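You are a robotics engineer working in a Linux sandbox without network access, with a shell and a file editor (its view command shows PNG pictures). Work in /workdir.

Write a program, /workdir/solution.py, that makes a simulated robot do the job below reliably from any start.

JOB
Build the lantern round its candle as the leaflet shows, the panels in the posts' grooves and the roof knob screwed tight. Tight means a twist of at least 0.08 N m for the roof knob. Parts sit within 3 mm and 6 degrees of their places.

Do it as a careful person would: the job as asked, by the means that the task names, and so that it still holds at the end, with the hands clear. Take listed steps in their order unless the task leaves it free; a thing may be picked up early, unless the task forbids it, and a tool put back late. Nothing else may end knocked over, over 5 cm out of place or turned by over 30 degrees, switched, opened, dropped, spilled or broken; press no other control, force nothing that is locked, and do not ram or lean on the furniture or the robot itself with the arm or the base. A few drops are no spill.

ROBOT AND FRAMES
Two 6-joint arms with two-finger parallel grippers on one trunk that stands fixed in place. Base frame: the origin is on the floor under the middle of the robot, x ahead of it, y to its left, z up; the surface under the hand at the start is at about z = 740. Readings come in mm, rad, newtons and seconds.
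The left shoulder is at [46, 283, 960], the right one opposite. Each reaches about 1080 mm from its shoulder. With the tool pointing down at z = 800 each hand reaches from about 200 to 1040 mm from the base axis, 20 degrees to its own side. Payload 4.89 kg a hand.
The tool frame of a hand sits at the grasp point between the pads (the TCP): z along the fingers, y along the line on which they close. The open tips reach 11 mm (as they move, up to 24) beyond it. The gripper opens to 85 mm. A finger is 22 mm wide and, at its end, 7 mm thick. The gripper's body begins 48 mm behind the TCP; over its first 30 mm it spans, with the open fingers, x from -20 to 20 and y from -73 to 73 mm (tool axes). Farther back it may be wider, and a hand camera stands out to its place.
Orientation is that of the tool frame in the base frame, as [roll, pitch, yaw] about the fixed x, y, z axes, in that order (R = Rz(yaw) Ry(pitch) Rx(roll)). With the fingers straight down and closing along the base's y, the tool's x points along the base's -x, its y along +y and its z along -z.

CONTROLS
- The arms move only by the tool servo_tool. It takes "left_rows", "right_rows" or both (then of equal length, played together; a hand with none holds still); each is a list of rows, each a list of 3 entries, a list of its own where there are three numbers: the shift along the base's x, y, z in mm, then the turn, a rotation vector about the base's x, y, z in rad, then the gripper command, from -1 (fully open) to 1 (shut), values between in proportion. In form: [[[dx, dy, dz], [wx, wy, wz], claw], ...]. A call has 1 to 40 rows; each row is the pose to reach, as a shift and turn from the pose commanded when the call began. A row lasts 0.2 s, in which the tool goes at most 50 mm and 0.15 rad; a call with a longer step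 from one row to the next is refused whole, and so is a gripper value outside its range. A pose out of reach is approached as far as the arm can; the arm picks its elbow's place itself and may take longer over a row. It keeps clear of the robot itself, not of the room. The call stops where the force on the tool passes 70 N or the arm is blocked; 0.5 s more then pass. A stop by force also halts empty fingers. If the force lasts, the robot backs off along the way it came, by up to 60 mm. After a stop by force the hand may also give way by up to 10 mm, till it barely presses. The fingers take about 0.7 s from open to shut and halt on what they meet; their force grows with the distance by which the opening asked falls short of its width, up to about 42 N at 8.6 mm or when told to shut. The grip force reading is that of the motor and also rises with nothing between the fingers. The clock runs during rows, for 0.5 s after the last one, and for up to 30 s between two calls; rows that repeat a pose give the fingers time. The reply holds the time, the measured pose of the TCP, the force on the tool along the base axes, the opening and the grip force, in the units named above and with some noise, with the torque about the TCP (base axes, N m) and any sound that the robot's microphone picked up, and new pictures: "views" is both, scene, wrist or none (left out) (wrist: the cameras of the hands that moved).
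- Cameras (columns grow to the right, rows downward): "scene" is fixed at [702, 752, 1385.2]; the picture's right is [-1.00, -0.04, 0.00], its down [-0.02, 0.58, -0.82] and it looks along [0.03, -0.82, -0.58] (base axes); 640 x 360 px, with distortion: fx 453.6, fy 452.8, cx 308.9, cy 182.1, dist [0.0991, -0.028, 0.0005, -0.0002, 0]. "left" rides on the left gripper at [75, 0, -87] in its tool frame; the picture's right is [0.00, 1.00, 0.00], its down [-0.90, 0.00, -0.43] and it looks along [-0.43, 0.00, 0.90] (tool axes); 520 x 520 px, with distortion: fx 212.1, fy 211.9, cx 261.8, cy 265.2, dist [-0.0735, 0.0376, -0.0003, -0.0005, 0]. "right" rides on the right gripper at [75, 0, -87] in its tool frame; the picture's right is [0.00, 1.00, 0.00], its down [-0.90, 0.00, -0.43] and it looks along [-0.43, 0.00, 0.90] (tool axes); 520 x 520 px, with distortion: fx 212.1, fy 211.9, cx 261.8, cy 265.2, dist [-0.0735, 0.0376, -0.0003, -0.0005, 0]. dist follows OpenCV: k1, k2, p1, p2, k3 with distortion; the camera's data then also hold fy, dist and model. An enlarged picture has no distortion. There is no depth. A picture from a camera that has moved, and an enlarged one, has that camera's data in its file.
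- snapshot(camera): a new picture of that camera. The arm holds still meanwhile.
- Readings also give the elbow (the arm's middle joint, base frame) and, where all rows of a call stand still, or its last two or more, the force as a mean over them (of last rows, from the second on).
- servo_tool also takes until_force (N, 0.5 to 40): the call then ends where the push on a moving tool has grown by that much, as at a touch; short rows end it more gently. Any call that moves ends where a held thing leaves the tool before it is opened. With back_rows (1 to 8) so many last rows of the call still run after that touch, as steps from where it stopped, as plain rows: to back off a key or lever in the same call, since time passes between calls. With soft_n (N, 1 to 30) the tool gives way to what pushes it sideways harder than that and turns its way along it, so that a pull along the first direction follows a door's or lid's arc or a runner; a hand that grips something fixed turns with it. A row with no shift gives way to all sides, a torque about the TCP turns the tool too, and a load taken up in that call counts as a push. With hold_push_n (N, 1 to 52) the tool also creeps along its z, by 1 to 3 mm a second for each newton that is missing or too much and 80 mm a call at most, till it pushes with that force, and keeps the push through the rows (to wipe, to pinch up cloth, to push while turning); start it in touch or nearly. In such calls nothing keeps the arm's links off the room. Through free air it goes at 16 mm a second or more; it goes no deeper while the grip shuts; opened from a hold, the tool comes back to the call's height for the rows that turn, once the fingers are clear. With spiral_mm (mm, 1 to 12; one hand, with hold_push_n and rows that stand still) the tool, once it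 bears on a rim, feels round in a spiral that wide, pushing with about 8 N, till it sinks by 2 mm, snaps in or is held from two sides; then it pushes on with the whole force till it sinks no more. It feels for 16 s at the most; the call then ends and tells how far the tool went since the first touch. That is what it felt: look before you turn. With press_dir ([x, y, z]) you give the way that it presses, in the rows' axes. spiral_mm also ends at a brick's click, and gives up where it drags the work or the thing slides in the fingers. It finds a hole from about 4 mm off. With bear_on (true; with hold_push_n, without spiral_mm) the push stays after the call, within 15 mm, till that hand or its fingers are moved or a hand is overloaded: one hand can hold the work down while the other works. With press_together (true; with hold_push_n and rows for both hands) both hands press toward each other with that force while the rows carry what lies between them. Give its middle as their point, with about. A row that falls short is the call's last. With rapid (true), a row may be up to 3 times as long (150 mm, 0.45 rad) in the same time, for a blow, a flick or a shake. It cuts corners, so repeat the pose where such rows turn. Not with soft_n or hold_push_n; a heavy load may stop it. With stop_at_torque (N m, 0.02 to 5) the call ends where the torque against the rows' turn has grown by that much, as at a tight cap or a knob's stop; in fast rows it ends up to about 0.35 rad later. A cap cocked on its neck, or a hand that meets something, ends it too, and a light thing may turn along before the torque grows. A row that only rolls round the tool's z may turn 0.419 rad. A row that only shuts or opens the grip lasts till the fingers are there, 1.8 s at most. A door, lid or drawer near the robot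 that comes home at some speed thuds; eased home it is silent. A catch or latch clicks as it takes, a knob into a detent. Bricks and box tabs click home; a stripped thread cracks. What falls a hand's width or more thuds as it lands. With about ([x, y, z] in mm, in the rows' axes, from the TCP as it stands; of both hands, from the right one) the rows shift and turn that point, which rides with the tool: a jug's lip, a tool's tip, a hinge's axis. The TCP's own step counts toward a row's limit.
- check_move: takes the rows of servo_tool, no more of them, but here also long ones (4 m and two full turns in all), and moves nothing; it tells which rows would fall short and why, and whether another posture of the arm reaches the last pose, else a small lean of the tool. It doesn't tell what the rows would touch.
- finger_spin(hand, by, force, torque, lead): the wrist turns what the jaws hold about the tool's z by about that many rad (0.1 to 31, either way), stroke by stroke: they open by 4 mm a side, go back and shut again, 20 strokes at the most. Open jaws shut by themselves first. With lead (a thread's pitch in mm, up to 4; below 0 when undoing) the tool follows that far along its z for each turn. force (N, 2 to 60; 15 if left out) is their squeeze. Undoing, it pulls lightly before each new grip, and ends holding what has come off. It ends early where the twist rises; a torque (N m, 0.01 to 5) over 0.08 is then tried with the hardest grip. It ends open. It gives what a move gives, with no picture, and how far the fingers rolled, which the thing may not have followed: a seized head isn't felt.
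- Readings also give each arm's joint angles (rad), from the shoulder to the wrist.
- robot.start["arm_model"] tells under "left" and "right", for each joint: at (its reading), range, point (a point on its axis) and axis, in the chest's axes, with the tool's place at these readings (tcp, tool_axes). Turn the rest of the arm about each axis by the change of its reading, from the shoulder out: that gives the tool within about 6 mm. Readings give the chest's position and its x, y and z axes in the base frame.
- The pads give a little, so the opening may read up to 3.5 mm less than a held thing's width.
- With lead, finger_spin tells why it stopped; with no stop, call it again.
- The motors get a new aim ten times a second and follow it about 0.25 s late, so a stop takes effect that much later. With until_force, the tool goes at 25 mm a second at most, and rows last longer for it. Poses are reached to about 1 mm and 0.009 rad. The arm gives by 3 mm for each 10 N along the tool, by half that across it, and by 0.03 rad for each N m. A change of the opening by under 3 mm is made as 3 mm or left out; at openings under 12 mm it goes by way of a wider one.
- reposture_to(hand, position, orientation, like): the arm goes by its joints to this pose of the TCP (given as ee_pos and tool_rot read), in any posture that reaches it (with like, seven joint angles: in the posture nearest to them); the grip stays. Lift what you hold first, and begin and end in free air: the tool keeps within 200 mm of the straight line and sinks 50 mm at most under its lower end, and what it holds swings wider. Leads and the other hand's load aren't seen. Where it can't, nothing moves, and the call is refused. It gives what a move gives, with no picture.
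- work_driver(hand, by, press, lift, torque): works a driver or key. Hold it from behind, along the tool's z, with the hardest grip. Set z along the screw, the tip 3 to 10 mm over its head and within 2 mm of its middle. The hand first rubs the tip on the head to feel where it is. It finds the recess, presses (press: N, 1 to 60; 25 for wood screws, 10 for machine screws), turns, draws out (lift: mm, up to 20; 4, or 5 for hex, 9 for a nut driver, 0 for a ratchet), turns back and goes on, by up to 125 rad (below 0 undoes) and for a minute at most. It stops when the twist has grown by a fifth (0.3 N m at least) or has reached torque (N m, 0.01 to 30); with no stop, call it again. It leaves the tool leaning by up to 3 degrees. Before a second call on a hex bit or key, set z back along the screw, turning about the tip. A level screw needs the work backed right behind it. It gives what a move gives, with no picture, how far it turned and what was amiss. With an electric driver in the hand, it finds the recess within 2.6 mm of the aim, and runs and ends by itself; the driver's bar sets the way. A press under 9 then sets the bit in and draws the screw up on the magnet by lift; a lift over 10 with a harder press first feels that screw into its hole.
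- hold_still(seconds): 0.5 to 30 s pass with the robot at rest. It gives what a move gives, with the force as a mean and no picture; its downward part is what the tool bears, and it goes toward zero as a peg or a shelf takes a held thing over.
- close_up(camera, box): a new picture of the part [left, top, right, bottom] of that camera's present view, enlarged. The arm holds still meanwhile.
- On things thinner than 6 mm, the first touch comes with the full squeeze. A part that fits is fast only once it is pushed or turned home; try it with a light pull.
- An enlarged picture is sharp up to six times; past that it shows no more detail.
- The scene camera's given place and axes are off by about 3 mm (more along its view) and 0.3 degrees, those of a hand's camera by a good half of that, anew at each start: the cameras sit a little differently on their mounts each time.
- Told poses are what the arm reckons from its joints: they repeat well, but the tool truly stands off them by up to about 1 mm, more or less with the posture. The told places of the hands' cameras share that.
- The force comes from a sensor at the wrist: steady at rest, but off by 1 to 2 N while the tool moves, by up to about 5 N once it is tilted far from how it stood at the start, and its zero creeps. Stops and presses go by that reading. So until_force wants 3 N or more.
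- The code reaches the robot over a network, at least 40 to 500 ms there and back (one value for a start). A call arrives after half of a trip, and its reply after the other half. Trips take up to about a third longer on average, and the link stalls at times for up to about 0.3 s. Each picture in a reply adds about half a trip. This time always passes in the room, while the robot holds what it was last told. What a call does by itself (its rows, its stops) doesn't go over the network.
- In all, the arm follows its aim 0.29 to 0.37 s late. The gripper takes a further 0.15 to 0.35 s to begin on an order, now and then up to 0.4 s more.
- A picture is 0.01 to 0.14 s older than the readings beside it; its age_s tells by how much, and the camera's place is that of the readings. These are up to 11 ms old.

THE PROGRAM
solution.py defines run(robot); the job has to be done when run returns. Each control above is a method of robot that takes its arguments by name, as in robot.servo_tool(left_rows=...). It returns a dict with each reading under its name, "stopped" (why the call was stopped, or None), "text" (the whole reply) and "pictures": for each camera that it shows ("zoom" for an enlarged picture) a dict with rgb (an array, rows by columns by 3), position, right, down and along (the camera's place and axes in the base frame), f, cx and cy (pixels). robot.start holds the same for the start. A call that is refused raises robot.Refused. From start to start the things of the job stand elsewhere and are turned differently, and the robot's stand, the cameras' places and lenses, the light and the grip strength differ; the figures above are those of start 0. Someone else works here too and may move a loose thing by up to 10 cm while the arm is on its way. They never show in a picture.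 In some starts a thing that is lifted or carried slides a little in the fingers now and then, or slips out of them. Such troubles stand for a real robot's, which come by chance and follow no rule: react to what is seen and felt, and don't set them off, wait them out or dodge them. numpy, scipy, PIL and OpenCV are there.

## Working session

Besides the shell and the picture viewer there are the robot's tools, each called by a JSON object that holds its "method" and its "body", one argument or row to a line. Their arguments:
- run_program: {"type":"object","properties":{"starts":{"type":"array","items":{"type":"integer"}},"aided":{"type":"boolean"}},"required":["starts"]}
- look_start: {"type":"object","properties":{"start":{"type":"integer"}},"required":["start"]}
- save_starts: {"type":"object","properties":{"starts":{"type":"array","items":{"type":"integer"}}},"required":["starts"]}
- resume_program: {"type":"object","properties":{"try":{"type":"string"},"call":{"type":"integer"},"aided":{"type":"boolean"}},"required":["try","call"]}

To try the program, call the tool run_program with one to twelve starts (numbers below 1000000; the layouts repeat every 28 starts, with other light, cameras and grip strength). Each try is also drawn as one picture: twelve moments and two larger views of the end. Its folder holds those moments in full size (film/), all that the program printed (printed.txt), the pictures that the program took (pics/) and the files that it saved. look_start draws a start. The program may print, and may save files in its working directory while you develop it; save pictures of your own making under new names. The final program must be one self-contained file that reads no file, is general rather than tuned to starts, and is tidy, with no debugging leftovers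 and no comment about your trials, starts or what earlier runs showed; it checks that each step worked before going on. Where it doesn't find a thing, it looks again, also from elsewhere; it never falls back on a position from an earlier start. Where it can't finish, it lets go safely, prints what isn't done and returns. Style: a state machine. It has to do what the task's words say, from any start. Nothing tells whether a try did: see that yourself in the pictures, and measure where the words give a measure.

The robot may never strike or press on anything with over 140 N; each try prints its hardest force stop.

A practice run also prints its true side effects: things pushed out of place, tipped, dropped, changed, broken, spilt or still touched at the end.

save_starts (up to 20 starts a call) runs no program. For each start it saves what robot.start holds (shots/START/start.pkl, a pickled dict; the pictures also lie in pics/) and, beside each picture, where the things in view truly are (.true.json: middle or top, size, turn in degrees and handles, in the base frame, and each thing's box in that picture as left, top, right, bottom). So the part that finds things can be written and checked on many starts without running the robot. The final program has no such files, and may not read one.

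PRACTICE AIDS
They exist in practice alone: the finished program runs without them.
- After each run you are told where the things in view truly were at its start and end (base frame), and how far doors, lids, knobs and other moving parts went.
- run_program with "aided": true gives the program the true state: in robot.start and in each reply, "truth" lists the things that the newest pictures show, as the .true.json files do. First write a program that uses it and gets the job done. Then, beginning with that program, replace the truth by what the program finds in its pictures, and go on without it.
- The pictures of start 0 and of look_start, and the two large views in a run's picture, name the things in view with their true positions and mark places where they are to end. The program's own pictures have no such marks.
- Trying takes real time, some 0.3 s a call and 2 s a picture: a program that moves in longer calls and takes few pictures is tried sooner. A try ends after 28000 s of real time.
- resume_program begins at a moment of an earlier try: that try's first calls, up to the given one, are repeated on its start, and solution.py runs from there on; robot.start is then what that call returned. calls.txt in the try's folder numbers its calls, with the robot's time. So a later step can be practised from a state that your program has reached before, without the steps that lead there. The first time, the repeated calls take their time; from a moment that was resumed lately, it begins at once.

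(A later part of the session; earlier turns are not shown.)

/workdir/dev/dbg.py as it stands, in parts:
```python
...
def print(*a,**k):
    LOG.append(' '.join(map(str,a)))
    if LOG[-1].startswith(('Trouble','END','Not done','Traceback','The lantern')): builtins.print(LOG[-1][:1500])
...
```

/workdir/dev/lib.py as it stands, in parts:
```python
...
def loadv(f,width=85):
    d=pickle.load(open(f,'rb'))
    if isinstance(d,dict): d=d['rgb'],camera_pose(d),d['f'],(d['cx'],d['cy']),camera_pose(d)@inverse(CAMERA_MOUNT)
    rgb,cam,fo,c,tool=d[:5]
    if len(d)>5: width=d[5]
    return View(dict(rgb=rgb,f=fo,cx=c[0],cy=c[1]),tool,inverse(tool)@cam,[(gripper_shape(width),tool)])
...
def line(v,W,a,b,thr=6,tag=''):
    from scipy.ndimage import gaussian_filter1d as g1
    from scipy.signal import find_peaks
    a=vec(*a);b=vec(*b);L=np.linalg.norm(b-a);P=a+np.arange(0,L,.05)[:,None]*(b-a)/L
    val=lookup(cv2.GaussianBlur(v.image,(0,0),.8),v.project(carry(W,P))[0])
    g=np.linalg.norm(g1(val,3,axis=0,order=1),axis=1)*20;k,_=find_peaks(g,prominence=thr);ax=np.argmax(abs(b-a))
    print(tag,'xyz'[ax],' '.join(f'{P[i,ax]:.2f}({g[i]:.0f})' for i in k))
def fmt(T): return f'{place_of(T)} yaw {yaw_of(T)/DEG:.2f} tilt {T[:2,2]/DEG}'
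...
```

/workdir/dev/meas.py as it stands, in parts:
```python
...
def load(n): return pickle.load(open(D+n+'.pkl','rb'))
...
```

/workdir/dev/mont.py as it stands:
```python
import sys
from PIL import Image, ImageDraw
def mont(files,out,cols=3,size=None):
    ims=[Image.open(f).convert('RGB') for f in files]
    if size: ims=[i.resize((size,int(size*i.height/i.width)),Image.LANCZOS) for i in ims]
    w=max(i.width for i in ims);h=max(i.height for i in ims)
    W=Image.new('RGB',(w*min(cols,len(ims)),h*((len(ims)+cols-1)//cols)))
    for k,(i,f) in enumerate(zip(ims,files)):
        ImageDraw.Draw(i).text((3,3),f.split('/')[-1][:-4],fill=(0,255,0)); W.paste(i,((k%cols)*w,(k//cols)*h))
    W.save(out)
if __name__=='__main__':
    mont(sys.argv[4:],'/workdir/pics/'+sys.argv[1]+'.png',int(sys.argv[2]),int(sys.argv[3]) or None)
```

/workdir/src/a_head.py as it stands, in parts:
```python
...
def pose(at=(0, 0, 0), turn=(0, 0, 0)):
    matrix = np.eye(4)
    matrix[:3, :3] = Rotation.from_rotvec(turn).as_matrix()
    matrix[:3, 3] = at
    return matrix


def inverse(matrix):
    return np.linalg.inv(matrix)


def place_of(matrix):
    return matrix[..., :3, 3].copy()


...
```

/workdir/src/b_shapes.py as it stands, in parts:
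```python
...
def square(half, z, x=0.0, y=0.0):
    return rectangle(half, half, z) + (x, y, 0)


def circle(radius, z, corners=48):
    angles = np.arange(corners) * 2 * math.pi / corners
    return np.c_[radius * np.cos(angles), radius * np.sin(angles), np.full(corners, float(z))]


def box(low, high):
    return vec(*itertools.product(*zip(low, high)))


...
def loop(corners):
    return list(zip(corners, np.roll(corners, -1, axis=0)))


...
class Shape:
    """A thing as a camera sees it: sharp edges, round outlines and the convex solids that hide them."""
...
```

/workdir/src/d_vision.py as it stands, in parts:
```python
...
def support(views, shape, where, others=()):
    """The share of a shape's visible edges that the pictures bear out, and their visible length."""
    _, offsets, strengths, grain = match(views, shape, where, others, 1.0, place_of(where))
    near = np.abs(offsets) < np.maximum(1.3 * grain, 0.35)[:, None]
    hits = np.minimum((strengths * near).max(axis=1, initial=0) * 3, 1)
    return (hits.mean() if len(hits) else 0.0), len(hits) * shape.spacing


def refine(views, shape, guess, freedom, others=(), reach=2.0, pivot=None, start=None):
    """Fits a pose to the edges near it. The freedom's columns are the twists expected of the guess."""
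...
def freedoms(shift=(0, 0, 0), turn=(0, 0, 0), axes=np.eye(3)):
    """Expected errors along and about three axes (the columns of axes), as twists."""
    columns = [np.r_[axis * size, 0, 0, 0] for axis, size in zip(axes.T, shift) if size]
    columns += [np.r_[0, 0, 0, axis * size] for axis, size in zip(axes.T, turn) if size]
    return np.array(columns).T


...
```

```bash
cd /workdir; awk '/==== dome/,/==== knob/' runs/017_start31/log.txt | grep -v "TRUE p\|TRUE c" | cut -c1-135 | head -50; echo; awk '/==== dish/,/recover/' runs/017_start34/log.txt | cut -c1-135; echo; grep -v "^    v0.. \(top\|post\|panel\|roof\|base\)" runs/017_start35/log.txt | awk '$3>0.55 || !/^    v/' | cut -c1-135 | head -70
```

```text
==================== dome right [ 904.7 -351.2  773. ] yaw -0 lean 10 -> [823.5 -15.5 991. ] yaw -0 lean 10
[401 t743 r889] view_seat
    v144 lantern 0.74 n3 d[-0.2   0.28  0.  ] r[0.  0.  0.1] at [824.96 -14.55 749.  ] y-0.1 t[0. 0.]
    v144 roof 0.71 n3 d[-0.   -0.01  0.  ] r[0. 0. 0.] at [824.73 -15.2  905.  ] y-0.1 t[0. 0.]
[404 t747 r894] sight
    v145 dome 0.82 n2 d[ 0.48  0.28 -0.  ] r[0. 0. 0.] at [ 906.63 -350.88  749.  ] y0.0 t[-0.  0.]
[407 t752 r899] pick
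    v147 dome 0.73 n2 d[ 0.33  0.17 -0.  ] r[0. 0. 0.] at [ 906.97 -350.71  749.  ] y0.0 t[-0.  0.]
    v148 dome 0.96 n6 d[-0.59  0.55  0.3 ] r[-0.1 -0.4 -0. ] at [ 906.63 -350.3   763.34] y-0.1 t[-0.5  0.2]
        TRUE dome [906.0, -351.0, 770.0] yaw 81.0 tilt 0 | off [-0.5 -0.8 -0.4] 0.0 mine tilt 0.5
[415 t765 r909] bring
      >> 768.5 ['heard: thud', 'stopped in row 8 (right hand): the held thing left the tool; the commanded pose is now the measured one
Trouble: the dome has left the fingers
[416 t768 r911] recover
[418 t773 r913] survey
    v149 base 0.32 n3 d[0.04 2.63 0.  ] r[ 0.   0.  -0.2] at [ 911.52 -101.47  749.  ] y-0.2 t[0. 0.]
    v149 base 0.33 n3 d[ 0.3  -1.82  0.  ] r[ 0.   0.  -0.2] at [953.78 -99.93 749.  ] y5.0 t[0. 0.]
    v149 base 0.34 n3 d[ 3.22 -0.08  0.  ] r[ 0.   0.  -1.3] at [ 862.7  -104.18  749.  ] y-1.3 t[0. 0.]
    v149 base 0.29 n3 d[ 0.1  -3.31  0.  ] r[ 0.   0.  -0.1] at [911.58 -97.42 749.  ] y-0.1 t[0. 0.]
    v149 base 0.30 n3 d[-0.22 -1.22  0.  ] r[0.  0.  1.4] at [ 833.26 -105.32  749.  ] y1.4 t[0. 0.]
        TRUE dome [884.0, -257.0, 756.0] yaw 72.0 tilt 0 | off [  9.9 -37.6   0. ] 0.0 mine tilt 0.2
    v150 dome 0.20 n2 d[ 1.65 -0.21  0.  ] r[0. 0. 0.] at [ 875.82 -219.64  749.  ] y-0.1 t[-0.2  0.1]
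    v149 dome 0.99 n2 d[ 0.15 -0.88  0.  ] r[0. 0. 0.] at [ 883.63 -256.98  749.  ] y0.0 t[0. 0.]
    v149 dome 0.74 n2 d[-2.86 -3.9   0.  ] r[0. 0. 0.] at [866.62 -40.01 749.  ] y0.0 t[0. 0.]
    v149 dome 0.00 n2 d[0. 0. 0.] r[0. 0. 0.] at [951.48  15.89 749.  ] y0.0 t[0. 0.]
    v149 dome 0.73 n2 d[-2.5   5.39  0.  ] r[0. 0. 0.] at [798.98 -30.72 749.  ] y0.0 t[0. 0.]
    v149 dome 1.00 n2 d[-0.2  -0.49  0.  ] r[0. 0. 0.] at [857.28 -26.59 749.  ] y0.0 t[0. 0.]
    v151 dome 1.00 n2 d[0.2 0.3 0. ] r[0. 0. 0.] at [ 883.82 -256.68  749.  ] y0.0 t[0. 0.]
    v153 base 0.99 n3 d[-0.26 -0.65  0.  ] r[0. 0. 0.] at [824.7 -15.2 749. ] y-0.1 t[0. 0.]
    v152 base 0.00 n3 d[0. 0. 0.] r[0. 0. 0.] at [907.48  22.89 749.  ] y0.0 t[0. 0.]
    v152 base 0.00 n3 d[0. 0. 0.] r[0. 0. 0.] at [907.48 -53.11 749.  ] y0.0 t[0. 0.]
    v152 base 0.50 n3 d[-2.64 -1.78  0.  ] r[0.  0.  4.1] at [942.84  21.11 749.  ] y4.1 t[0. 0.]
    v152 base 0.54 n3 d[0.4  0.55 0.  ] r[0.  0.  1.9] at [945.88 -52.55 749.  ] y1.9 t[0. 0.]
    v152 base 0.00 n3 d[0. 0. 0.] r[0. 0. 0.] at [835.48 -53.11 749.  ] y0.0 t[0. 0.]
    v155 base 0.93 n3 d[-1.19 -0.5   0.  ] r[0.  0.  0.1] at [823.77 -15.05 749.  ] y-0.0 t[0. 0.]
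[429 t795 r948] choose
==================== dome right [ 882.4 -256.7  773. ] yaw -0 lean 10 -> [822.1 -15.7 991. ] yaw -0 lean 10
[430 t799 r951] view_seat
    v156 lantern 0.79 n3 d[1.54 0.47 0.  ] r[ 0.   0.  -0.1] at [825.3  -14.58 749.  ] y-0.1 t[0. 0.]
    v156 roof 0.75 n3 d[ 0.02 -0.01  0.  ] r[0. 0. 0.] at [825.09 -15.24 905.  ] y-0.1 t[0. 0.]
[433 t805 r957] sight
    v157 dome 0.95 n2 d[ 0.37  0.27 -0.  ] r[0. 0. 0.] at [ 884.2  -256.41  749.  ] y0.0 t[-0.  0.]
[436 t810 r963] pick
    v159 dome 0.73 n2 d[ 0.46  0.08 -0.  ] r[0. 0. 0.] at [ 884.66 -256.33  749.  ] y0.0 t[-0.  0.]
    v160 dome 0.95 n6 d[-0.34  0.38  0.25] r[-0.3 -0.5 -0. ] at [ 884.65 -256.1   762.43] y-0.0 t[-0.6  0.4]
        TRUE dome [884.0, -256.0, 770.0] yaw 72.0 tilt 0 | off [-0.6  0.   0.4] 0.0 mine tilt 0.6
[444 t823 r979] bring
    v161 dome 0.90 n6 d[-0.26 -0.14  0.16] r[ 0.1 -0.1 -0. ] at [ 825.22  -14.79 1005.79] y-0.0 t[-0.1 -0.2]
    v161 lantern 0.78 n3 d[0.31 0.12 0.  ] r[ 0.   0.  -0.1] at [825.61 -14.46 749.  ] y-0.2 t[0. 0.]
        TRUE dome [825.0, -16.0, 1013.0] yaw 72.0 tilt 1 | off [-0.1 -1.2  0.3] 0.0 mine tilt 0.2

==================== dish right [ 923.7 -169.9  777.4] yaw -0 lean 10 -> [772.7  34.8 801.4] yaw -0 lean 10
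[47 t75 r127] view_seat
    v032 lantern 0.93 n3 d[1.   0.67 0.  ] r[0. 0. 0.] at [775.09  35.49 749.  ] y-0.0 t[0. 0.]
[49 t88 r131] sight
    v033 dish 0.73 n2 d[-0.5  -0.55 -0.  ] r[0. 0. 0.] at [ 924.51 -170.47  749.  ] y0.0 t[-0.  0.]
[52 t91 r135] pick
    v035 dish 0.52 n2 d[ 0.37 -0.33 -0.  ] r[0. 0. 0.] at [ 924.88 -170.79  749.  ] y0.0 t[-0.  0.]
    v036 dish 0.71 n6 d[-0.52 -0.19  0.5 ] r[ 0.  -0.9 -0.1] at [ 924.57 -170.9   763.67] y-0.1 t[-0.9  0. ]
        TRUE dish [924.0, -171.0, 771.0] yaw 127.0 tilt 0 | off [-1.  -0.2 -0.2] 0.0 mine tilt 0.0
    v037 dish 0.64 n6 d[-1.   -0.17  0.92] r[-0.  -0.5 -0.5] at [ 923.96 -170.88  764.09] y-0.5 t[-0.5  0.1]
        TRUE dish [924.0, -171.0, 771.0] yaw 127.0 tilt 0 | off [-0.5 -0.1 -0.7] 0.0 mine tilt 0.9
[61 t102 r148] bring
    v038 dish 0.69 n6 d[-0.31 -0.01  0.23] r[-0.   0.2 -0.1] at [774.65  35.28 793.69] y-0.3 t[0.1 0.1]
        TRUE dish [775.0, 35.0, 801.0] yaw 127.0 tilt 1 | off [ 0.  -0.4 -0.5] 0.0 mine tilt 0.1
    v039 dish 0.70 n6 d[-0.55 -0.08  0.54] r[-0.   0.4 -0.3] at [774.31  35.21 794.01] y-0.5 t[0.4 0.1]
    v038 lantern 0.75 n3 d[0.11 0.42 0.  ] r[0.  0.  0.3] at [775.2   35.91 749.  ] y0.3 t[0. 0.]
[65 t106 r154] enter
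    v040 dish 0.69 n3 d[-0.09 -0.09  0.14] r[0. 0. 0.] at [775.67  35.39 781.96] y0.2 t[0. 0.]
        TRUE dish [776.0, 35.0, 789.0] yaw 128.0 tilt 1 | off [ 0.2 -0.5 -0.7] 0.0 mine tilt 0.2
    v041 dish 0.71 n6 d[-0.29 -0.07  0.38] r[-0.   0.3 -0.2] at [775.39  35.4  782.21] y0.0 t[0.4 0.1]
    v040 lantern 0.82 n3 d[-0.71 -0.4   0.  ] r[ 0.  0. -0.] at [774.49  35.51 749.  ] y0.3 t[0. 0.]
      feel 9.5 free rel [ 0.38 -0.31  0.92] y-0.0 t[0.1 0. ] F[ 0.  -0.2  2.4] T[ 0.01  0.   -0.01]
[71 t114 r160] lower
      feel 7.4 STOP rel [ 0.28 -0.31  0.92] y-0.0 t[0.1 0. ] F[0.2 0.  1.3] T[ 0.01  0.03 -0.01]
[72 t115 r161] release
    v042 dish 0.49 n2 d[1.33 0.18 0.  ] r[0. 0. 0.] at [775.83  35.69 773.  ] y0.3 t[0. 0.]
Trouble: the dish has not stayed in its place
[75 t118 r164] recover

[0 t0 r0] begin
    v001 work_board 0.89 n3 d[1.16 0.06 0.  ] r[0.  0.  0.2] at [ 782.56 -165.74  749.  ] y-0.0 t[0. 0.]
    v001 work_board 0.72 n3 d[-0.49  0.07  0.  ] r[ 0.   0.  -0.2] at [ 760.91 -165.73  749.  ] y0.0 t[0. 0.]
    v001 work_board 0.87 n3 d[-0.79  0.41  0.  ] r[0.  0.  0.2] at [782.61  12.61 749.  ] y-0.0 t[0. 0.]
    v001 work_board 0.80 n3 d[ 1.11 -0.89  0.  ] r[0.  0.  0.2] at [ 782.51 -296.69  749.  ] y-0.0 t[0. 0.]
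        TRUE base [775.0, -165.0, 764.0] yaw -90.0 tilt 0 | off [2.7 1.5 0. ] 0.1 mine tilt 0.0
  calibrated right [ 1.66  1.52 -0.05] [-0.15 -0.01 -0.05] [-0.   -0.   -0.88] [ 775.02 -164.92  749.  ] y-0.0 t[0. 0.]
[14 t30 r34] survey
  calibrated left [-0.05  0.28 -0.25] [-0.03  0.1  -0.03] [0.   0.   0.42] [ 774.24 -164.17  749.  ] y0.1 t[0. 0.]
        TRUE panel [820.0, 200.0, 810.0] yaw -90.0 tilt 0 | off [50.8 -0.4 -0.5] 0.0 mine tilt 0.0
        TRUE panel [870.0, 200.0, 810.0] yaw -90.0 tilt 0 | off [100.8  -0.4  -0.5] 0.0 mine tilt 0.0
        TRUE panel [920.0, 200.0, 810.0] yaw -90.0 tilt 0 | off [150.8  -0.4  -0.5] 0.0 mine tilt 0.0
        TRUE panel [870.0, 200.0, 810.0] yaw -90.0 tilt 0 | off [50.8 -0.4 -0.5] 0.1 mine tilt 0.0
        TRUE panel [920.0, 200.0, 810.0] yaw -90.0 tilt 0 | off [100.8  -0.4  -0.5] 0.1 mine tilt 0.0
        TRUE panel [920.0, 200.0, 810.0] yaw -90.0 tilt 0 | off [50.8 -0.6 -0.5] 0.2 mine tilt 0.0
        TRUE post [852.0, -3.0, 823.0] yaw -180.0 tilt 0 | off [  0.7 -66.6   0. ] -0.5 mine tilt 0.0
        TRUE post [918.0, 63.0, 823.0] yaw 0.0 tilt 0 | off [66.7 -0.6  0. ] -0.5 mine tilt 0.0
        TRUE post [918.0, -3.0, 823.0] yaw -90.0 tilt 0 | off [ 66.7 -66.6   0. ] -0.5 mine tilt 0.0
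        TRUE post [918.0, -3.0, 823.0] yaw -90.0 tilt 0 | off [66.7 -0.7  0. ] 0.1 mine tilt 0.0
    v011 candle 0.63 n5 d[ 2.01 -3.85  7.71] r[-8.3  0.2  0. ] at [590.2   23.81 757.11] y0.0 t[0.2 8.3]
    v011 candle 0.57 n2 d[0.11 2.01 0.  ] r[0. 0. 0.] at [588.45  75.27 749.  ] y0.0 t[0. 0.]
    v011 candle 0.63 n5 d[-1.21  1.38  0.43] r[-0.7 13.1  0. ] at [578.38  74.19 750.44] y0.0 t[13.   0.7]
    v011 dome 0.58 n5 d[-1.59 -4.05 -0.65] r[-12.4   4.4   0. ] at [814.22 301.7  748.53] y0.0 t[ 4.4 12.3]
    v011 dome 0.64 n5 d[ 0.54 -2.14 -3.22] r[-14.    9.3   0. ] at [873.76 301.43 746.08] y0.0 t[ 9.2 13.8]
    v011 dish 0.62 n5 d[ 2.98 -4.36 -1.15] r[-11.7   0.2   0. ] at [873.3  293.27 748.02] y0.0 t[ 0.2 11.6]
    v011 knob 0.61 n5 d[-3.84  4.31 -1.37] r[6.4 1.8 0. ] at [932.11 295.01 747.72] y0.0 t[ 1.8 -6.4]
    v028 candle 0.81 n2 d[-0.47  0.17  0.  ] r[0. 0. 0.] at [ 919.98 -433.08  749.  ] y0.0 t[0. 0.]
    v028 candle 0.95 n2 d[0.68 1.09 0.  ] r[0. 0. 0.] at [ 907.14 -586.15  749.  ] y0.0 t[0. 0.]
    v028 candle 0.66 n2 d[ 2.03 -0.96  0.  ] r[0. 0. 0.] at [ 832.48 -406.21  749.  ] y0.0 t[0. 0.]
    v028 candle 0.63 n2 d[ 0.18 -0.73  0.  ] r[0. 0. 0.] at [ 724.64 -357.97  749.  ] y0.0 t[0. 0.]
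    v028 candle 0.65 n5 d[-2.32  6.27  5.22] r[13.8  4.6  0. ] at [ 585.09 -277.81  755.45] y0.0 t[  4.5 -13.6]
    v030 candle 0.96 n2 d[0.3  0.33 0.  ] r[0. 0. 0.] at [ 907.44 -585.82  749.  ] y0.0 t[0. 0.]
    v028 dome 0.85 n2 d[0.76 0.84 0.  ] r[0. 0. 0.] at [ 953.22 -438.4   749.  ] y0.0 t[0. 0.]
    v028 dome 0.89 n5 d[ 3.47  0.17 -4.17] r[1.8 3.6 0. ] at [ 955.49 -438.85  744.85] y0.0 t[ 3.6 -1.8]
    v028 dome 0.98 n2 d[-0.5   0.01  0.  ] r[0. 0. 0.] at [ 849.96 -407.23  749.  ] y0.0 t[0. 0.]
    v028 dome 0.69 n2 d[-0.81  2.24  0.  ] r[0. 0. 0.] at [ 937.64 -617.    749.  ] y0.0 t[0. 0.]
    v031 dome 0.95 n2 d[0.57 0.48 0.  ] r[0. 0. 0.] at [ 850.52 -406.74  749.  ] y0.0 t[0. 0.]
    v028 dish 0.76 n2 d[-0.23 -0.18  0.  ] r[0. 0. 0.] at [ 946.22 -437.43  749.  ] y0.0 t[0. 0.]
    v028 dish 0.81 n5 d[ 4.88 -0.79 -8.8 ] r[ 3.6 -2.   0. ] at [ 951.62 -437.53  740.22] y0.0 t[-2.  -3.6]
    v032 dish 0.66 n5 d[ 7.53 -1.3  -8.33] r[-1.3  9.8  0. ] at [ 952.39 -438.91  740.79] y0.0 t[9.8 1.3]
    v028 knob 1.00 n2 d[ 0.79 -1.51  0.  ] r[0. 0. 0.] at [ 829.24 -588.76  749.  ] y0.0 t[0. 0.]
    v028 knob 0.61 n2 d[0.82 2.81 0.  ] r[0. 0. 0.] at [ 961.27 -434.43  749.  ] y0.0 t[0. 0.]
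    v028 knob 0.64 n5 d[-2.45  3.46 -4.48] r[ 9.5 -1.1  0. ] at [ 958.25 -431.64  744.7 ] y0.0 t[-1.1 -9.4]
    v028 knob 0.58 n2 d[ 4.93 -3.34  0.  ] r[0. 0. 0.] at [ 945.39 -448.59  749.  ] y0.0 t[0. 0.]
    v033 knob 0.94 n2 d[0.44 0.24 0.  ] r[0. 0. 0.] at [ 829.68 -588.51  749.  ] y0.0 t[0. 0.]
    v035 dish 0.64 n2 d[-0.86  0.16  0.  ] r[0. 0. 0.] at [ 947.5  -438.77  749.  ] y0.0 t[0. 0.]
    v035 dish 0.71 n5 d[ 0.4   1.23 -0.28] r[ 1.3 12.7  0. ] at [ 947.   -437.52  748.92] y0.0 t[12.6 -1.3]
    v040 dish 0.59 n2 d[-0.05 -0.03  0.  ] r[0. 0. 0.] at [ 946.8  -438.33  749.  ] y0.0 t[0. 0.]
    v040 dish 0.80 n5 d[ 4.79 -1.19 -6.04] r[-0.9 10.2  0. ] at [ 950.22 -439.61  743.09] y0.0 t[10.2  0.9]
    v041 dish 0.56 n5 d[ 0.87 -0.18 -0.67] r[-1.2 -0.7 -0. ] at [ 951.18 -439.96  742.41] y-0.1 t[9.5 2.1]
    v041 dish 0.57 n5 d[ 1.45 -0.29 -1.81] r[-1.1 -0.9  0. ] at [ 951.79 -440.05  741.27] y-0.1 t[9.3 2. ]
[78 t179 r218] choose
Trouble: the dish is not to be found
[78 t179 r218] recover
END 78 calls 45 pics t179 r218 built 1
```

```bash
cd /workdir/runs/017_start34; python3 ../../dev/mont.py m1 3 520 v033.jpg v035.jpg v037.jpg v042.jpg ../017_start35/v032.jpg ../017_start35/v035.jpg
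```

```text
(no output)
```

View /workdir/pics/m1.png

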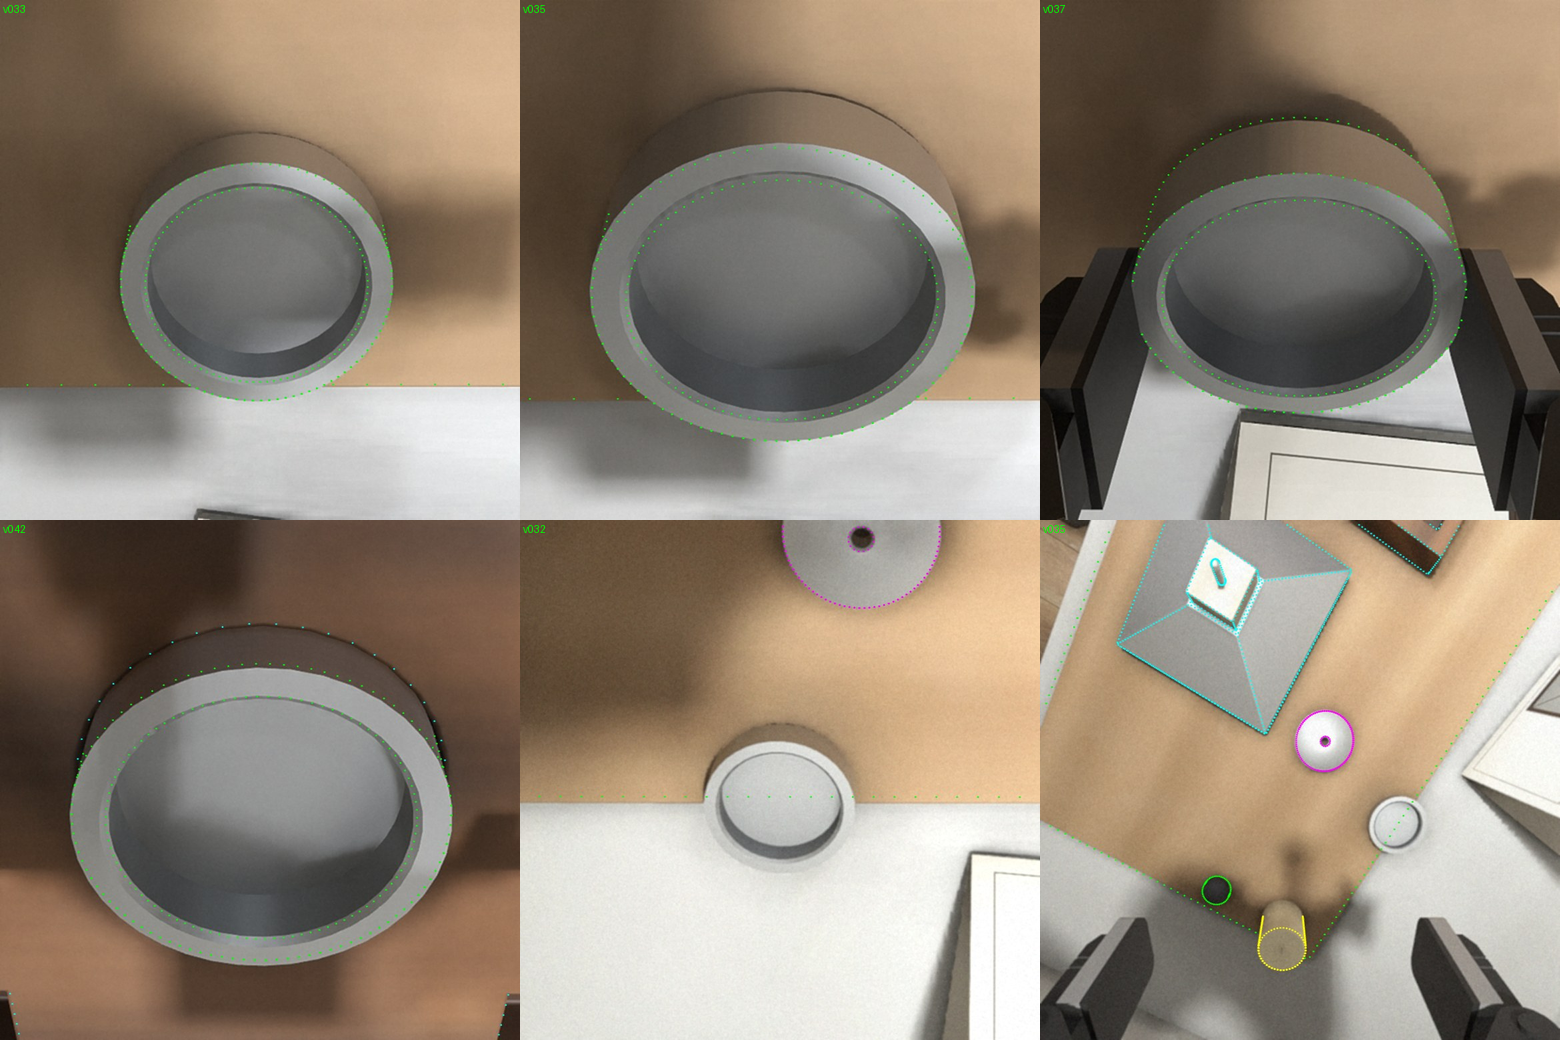

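```bash
cd /workdir/dev; cat > t7.py <<'E'
from lib import *
def ring(v,W,r,z,fr):
    return
for f,W in (('017_start34/v035',(924.88,-170.79,749)),('017_start34/v033',(924.5,-170.5,749)),('017_start34/v042',(775.3,35.6,773))):
    v=loadv('../runs/'+f+'.pkl'); S=Shape([box((-1,-1,0),(1,1,1))],loop(circle(28,16)),1.0)
    w=refine([v],S,pose(W),freedoms((2,2,2)),reach=1.5); print(f,fmt(w),support([v],S,w), place_of(inverse(w)@v.camera))
    line(v,w,(-35,0,16),(35,0,16),tag='z16'); line(v,w,(0,-35,16),(0,35,16),tag='z16')
    line(v,w,(-35,0,5),(35,0,5),tag='z5'); line(v,w,(-35,0,0),(35,0,0),tag='z0')
E
python3 t7.py
```

```text
017_start34/v035 [ 923.49 -170.73  750.19] yaw 0.00 tilt [0. 0.] (np.float64(0.9947916666666666), 192.0) [-89.55  -0.65 122.18]
z16 x -28.00(85) -23.80(49) -23.25(24) -16.40(7) 6.40(9) 10.00(17) 12.05(19) 21.25(82) 23.75(29) 28.00(71)
z16 y -29.65(9) -27.95(147) -23.75(33) -22.20(123) -18.50(16) -13.05(8) -11.90(8) 14.25(7) 18.50(37) 22.15(106) 22.90(9) 23.70(122) 28.00(190) 31.50(19)
z5 x -30.35(71) -29.70(76) -21.65(80) -16.95(47) -16.35(24) -8.85(6) 16.40(7) 20.35(15) 22.60(18) 32.75(77)
z0 x -27.85(69) -27.15(74) -18.75(78) -13.85(46) -13.25(24) 21.00(7) 25.05(15) 27.35(17)
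017_start34/v033 [ 923.7  -170.47  750.37] yaw 0.00 tilt [0. 0.] (np.float64(0.991029409187225), 192.0) [-113.96    0.58  215.  ]
z16 x -34.40(27) -33.70(17) -27.95(95) -23.75(91) -23.05(62) -15.00(7) 15.40(67) 21.70(112) 23.75(13) 28.00(43)
z16 y -28.85(20) -28.00(130) -23.70(11) -22.35(75) -20.40(34) 20.55(53) 22.30(77) 23.70(89) 28.00(95)
z5 x -30.00(26) -29.25(17) -23.20(92) -18.75(89) -18.00(60) -9.50(7) 22.55(63) 29.20(107) 31.40(12)
z0 x -28.00(26) -27.25(17) -21.05(91) -16.50(87) -15.75(59) -7.05(6) 25.80(63) 32.60(104) 34.70(11)
017_start34/v042 [774.45  35.44 774.22] yaw 0.00 tilt [0. 0.] (np.float64(1.0), 192.0) [-87.8   -1.43 121.85]
z16 x -34.45(84) -33.90(42) -28.00(217) -23.75(77) -23.20(49) -3.90(8) 0.45(14) 12.10(25) 21.20(105) 23.85(9) 28.00(158)
z16 y -34.25(10) -29.15(7) -27.95(209) -23.75(29) -22.20(139) -14.85(8) -5.40(9) 18.55(112) 20.80(11) 22.15(149) 22.80(7) 23.65(123) 27.95(205) 29.70(26) 32.90(10)
z5 x -28.90(78) -28.30(41) -21.80(202) -17.10(75) -16.50(49) 9.75(14) 22.55(25) 32.55(98)
z0 x -26.40(75) -25.75(40) -18.95(197) -14.10(74) -13.45(49) 13.95(13) 27.25(25)
```

```bash
cd /workdir/runs/017_start36; python3 ../../dev/mont.py m1 3 520 v134.jpg v136.jpg v139.jpg v142.jpg v150.jpg v153.jpg
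```

```text
(no output)
```

View /workdir/pics/m1.png

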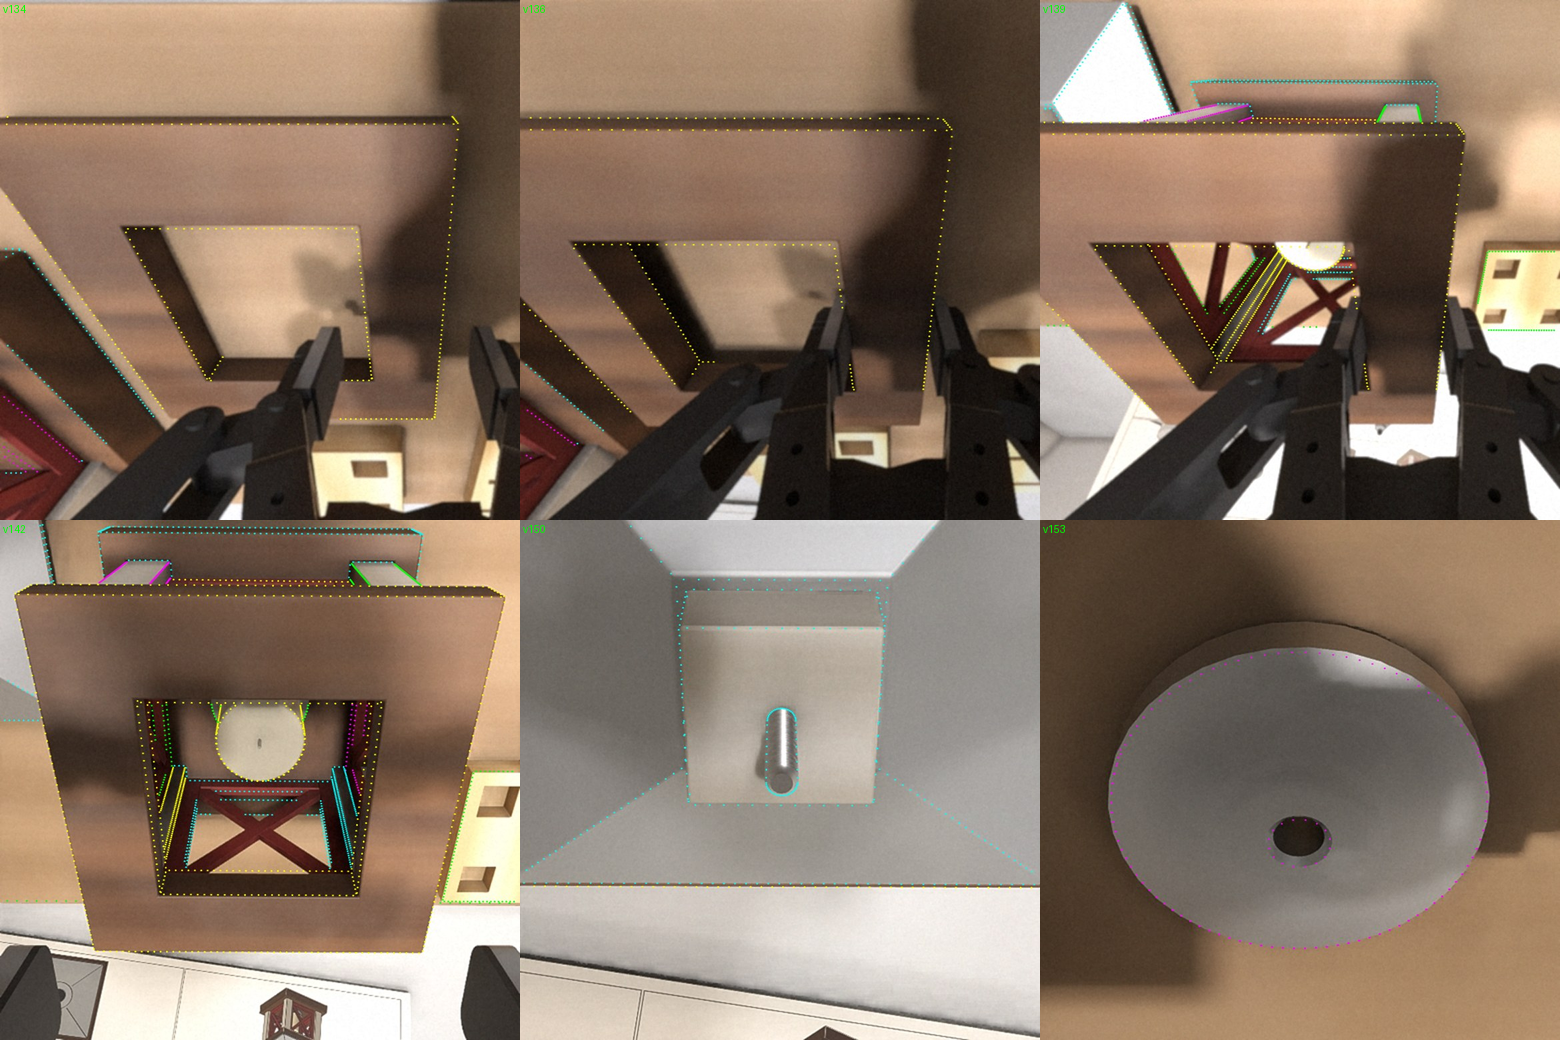

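```bash
cd /workdir/dev; cat > t7.py <<'E'
from lib import *
def things(f,name): return [w for n,w in pickle.load(open('../runs/'+f+'.pkl','rb'))[6] if n==name]
def go(f,name,S,fr,lines,k=0):
    v=loadv('../runs/'+f+'.pkl'); W=things(f,name)[k]
    w=refine([v],S,W,fr,reach=1.5); print(f,name,fmt(w),round(support([v],S,w)[0],2),'cam',place_of(inverse(w)@v.camera))
    for a,b in lines: line(v,w,a,b,tag=f'  {a}')
dot=[box((-1,-1,0),(1,1,1))]
S=Shape(dot,loop(square(78,18)),1.0)
for f in '017_start36/v142','017_start36/v132','017_start36/v134':
    go(f,'top frame',S,freedoms((2,2,1),(0,0,.02)),[((-90,10,18),(90,10,18)),((-10,-90,18),(-10,90,18)),((-90,10,0),(90,10,0)),((-10,-90,0),(-10,90,0))])
S=Shape(dot,loop(square(74,12)),1.0)
for f in '017_start36/v143','017_start36/v145':
    go(f,'roof',S,freedoms((2,2,1),(0,0,.02)),[((-30,10,62),(30,10,62)),((-10,-30,62),(-10,30,62)),((-30,10,42),(30,10,42)),((-10,-30,42),(-10,30,42)),((-85,10,8),(-60,10,8))])
S=Shape(dot,loop(circle(26.9,8)),1.0)
for f in '017_start36/v153','017_start36/v151':
    go(f,'dome',S,freedoms((2,2,2)),[((-35,0,8),(35,0,8)),((0,-35,8),(0,35,8)),((-12,0,14),(12,0,14)),((0,-12,14),(0,12,14)),((-35,0,0),(-20,0,0))])
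E
python3 t7.py
```

```text
017_start36/v142 top frame [776.29 -63.86 894.87] yaw -0.03 tilt [0. 0.] 0.99 cam [-113.48    0.57  214.53]
  (-90, 10, 18) x -82.85(25) -81.95(30) -81.10(36) -77.95(41) -76.15(8) -45.30(13) -44.30(45) -41.40(51) -16.05(83) -13.30(54) -10.00(67) -6.15(71) -2.15(13) 3.75(21) 6.60(80) 12.90(94) 19.35(15) 21.85(103) 31.75(108) 44.30(68) 77.95(67) 89.70(21)
  (-10, -90, 18) y -78.00(116) -68.00(8) -56.65(8) -44.15(11) -40.55(76) -36.30(18) -35.15(26) -31.05(18) -29.30(36) -22.45(44) 9.55(7) 13.65(7) 23.15(40) 29.35(47) 30.90(20) 35.20(47) 37.70(33) 40.65(29) 44.50(51) 77.45(14) 81.15(124) 86.90(40)
  (-90, 10, 0) x -88.10(7) -80.05(26) -79.05(28) -78.10(32) -74.70(40) -73.40(7) -39.05(12) -38.00(46) -34.95(41) -6.35(80) -4.20(47) -0.55(62) 3.65(56) 6.15(10) 9.10(10) 15.10(20) 18.15(79) 23.75(83) 31.05(15) 33.75(96) 45.05(98) 58.75(61)
  (-10, -90, 0) y -85.05(132) -71.40(8) -70.15(7) -47.90(8) -44.25(68) -40.40(10) -39.25(11) -36.25(18) -35.10(21) -30.10(49) -13.50(60) 13.90(70) 30.10(44) 34.50(38) 35.95(18) 38.35(14) 41.95(39) 48.55(51) 85.30(33) 86.75(35)
017_start36/v132 top frame [717.39 128.69 748.91] yaw 0.11 tilt [-0.  0.] 0.97 cam [-115.53    0.2   218.59]
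  (-90, 10, 18) x -83.70(10) -81.00(55) -78.00(34) -71.80(9) -41.05(8) -31.85(7) -9.55(8) 32.00(63) 44.00(39) 78.55(8)
  (-10, -90, 18) y -78.15(13) -44.25(53) -40.55(48) 12.00(10) 36.85(12) 44.50(20) 68.95(8) 78.00(28)
  (-90, 10, 0) x -81.15(10) -77.85(55) -74.60(32) -68.00(8) -35.90(7) -2.50(7) 45.15(59) 58.35(37)
  (-10, -90, 0) y -85.30(19) -64.50(8) -48.20(32) -44.30(45) 8.05(7) 41.70(16) 47.90(12) 84.75(50)
017_start36/v134 top frame [717.52 128.21 748.9 ] yaw 0.14 tilt [-0.  0.] 0.97 cam [-93.49  62.39 128.89]
  (-90, 10, 18) x -88.10(7) -80.15(110) -78.00(84) -44.30(47) 1.95(6) 18.35(55) 29.55(26) 49.15(24)
  (-10, -90, 18) y -89.35(10) -85.95(65) -78.10(22) -44.30(53) -34.85(8) -30.05(60) 17.00(9) 35.55(15) 39.45(10) 44.15(31) 53.15(8) 70.55(7) 80.45(7) 85.70(9)
  (-90, 10, 0) x -78.00(95) -75.50(72) -36.30(39) 10.10(7) 31.10(40) 33.45(17) 52.10(18)
  (-10, -90, 0) y -61.50(55) -45.15(54) 11.40(9) 41.30(32) 50.40(9) 84.75(7)
017_start36/v143 roof [ 725.97 -254.46  748.94] yaw 0.00 tilt [-0.  0.] 1.0 cam [-115.15   -0.76  286.17]
  (-30, 10, 62) x -29.05(62) -26.55(25) -19.55(56) -9.40(10) 18.55(69)
  (-10, -30, 62) y -20.75(10) -18.75(39) -11.00(8) 18.75(18) 20.30(68)
  (-30, 10, 42) x -22.75(10) -21.40(57) -18.60(23) -11.05(49) -1.20(9) 29.75(25)
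  (-10, -30, 42) y -22.10(16) -20.40(55) 20.65(17) 22.15(59)
  (-85, 10, 8) x -75.40(70) -73.30(83)
017_start36/v145 roof [ 725.6  -254.27  749.29] yaw -0.07 tilt [-0.  0.] 1.0 cam [-88.39  -0.75 192.41]
  (-30, 10, 62) x -29.75(30) -19.55(48) 15.80(12) 18.70(40) 29.00(23)
  (-10, -30, 62) y -18.85(30) 19.00(44)
  (-30, 10, 42) x -22.75(15) -21.55(64) -18.55(16) -9.00(42)
  (-10, -30, 42) y -22.45(7) 22.15(22)
  (-85, 10, 8) x -74.95(53) -73.60(92)
017_start36/v153 dome [ 709.97 -423.37  750.24] yaw 0.00 tilt [-0.  0.] 1.0 cam [-86.85  -0.06 117.16]
  (-35, 0, 8) x -34.40(12) -33.20(13) -32.15(23) -31.00(32) -30.40(74) -29.55(9) -29.10(8) -26.85(96) -25.95(14) -25.05(10) -21.75(8) -21.15(8) -17.15(7) -14.20(8) -5.85(13) -4.80(11) 0.35(167) 4.70(8) 7.80(175) 9.75(12) 15.15(10) 26.80(26)
  (0, -35, 8) y -32.50(14) -31.55(8) -30.95(17) -28.35(12) -26.85(174) -21.75(7) -11.85(7) -2.10(7) -1.05(9) 0.45(11) 4.25(7) 8.50(9) 9.25(8) 11.45(12) 20.80(17) 25.25(12) 26.85(195) 30.65(12) 32.75(10)
  (-12, 0, 14) x -10.30(13) -9.30(11) -4.40(174) -0.35(8) 2.60(182) 4.45(12) 9.55(11)
  (0, -12, 14) y -4.65(14) -3.35(220) -1.35(12) 1.35(14) 2.60(28) 3.35(214) 4.55(77) 9.35(9)
  (-35, 0, 0) x -33.85(15) -30.55(11) -29.30(13) -28.10(22) -26.85(30) -26.25(71) -25.35(9) -24.85(8) -22.45(93) -21.45(13) -20.55(9)
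017_start36/v151 dome [ 710.01 -423.38  750.91] yaw 0.00 tilt [-0.  0.] 1.0 cam [-114.49   -0.24  211.8 ]
  (-35, 0, 8) x -31.65(11) -30.35(21) -29.65(17) -28.80(8) -26.85(159) -22.80(11) -16.95(29) -1.05(243) -0.20(54) 4.75(7) 6.45(145) 8.15(68) 11.90(9) 13.85(8) 26.80(29)
  (0, -35, 8) y -32.95(7) -30.80(7) -27.35(75) -26.75(121) -14.10(9) -9.05(9) -7.70(8) -3.05(118) 3.15(139) 4.90(10) 19.35(6) 21.55(7) 26.85(84) 28.80(7) 31.00(7)
  (-12, 0, 14) x -4.35(247) -3.60(54) 1.25(7) 2.90(148) 4.55(70) 8.20(9) 10.05(8)
  (0, -12, 14) y -9.00(8) -6.40(9) -4.55(111) -3.45(138) -1.80(16) 2.30(14) 3.45(113) 4.55(173)
  (-35, 0, 0) x -28.40(11) -27.05(21) -26.35(17) -25.45(8) -23.40(154)
```

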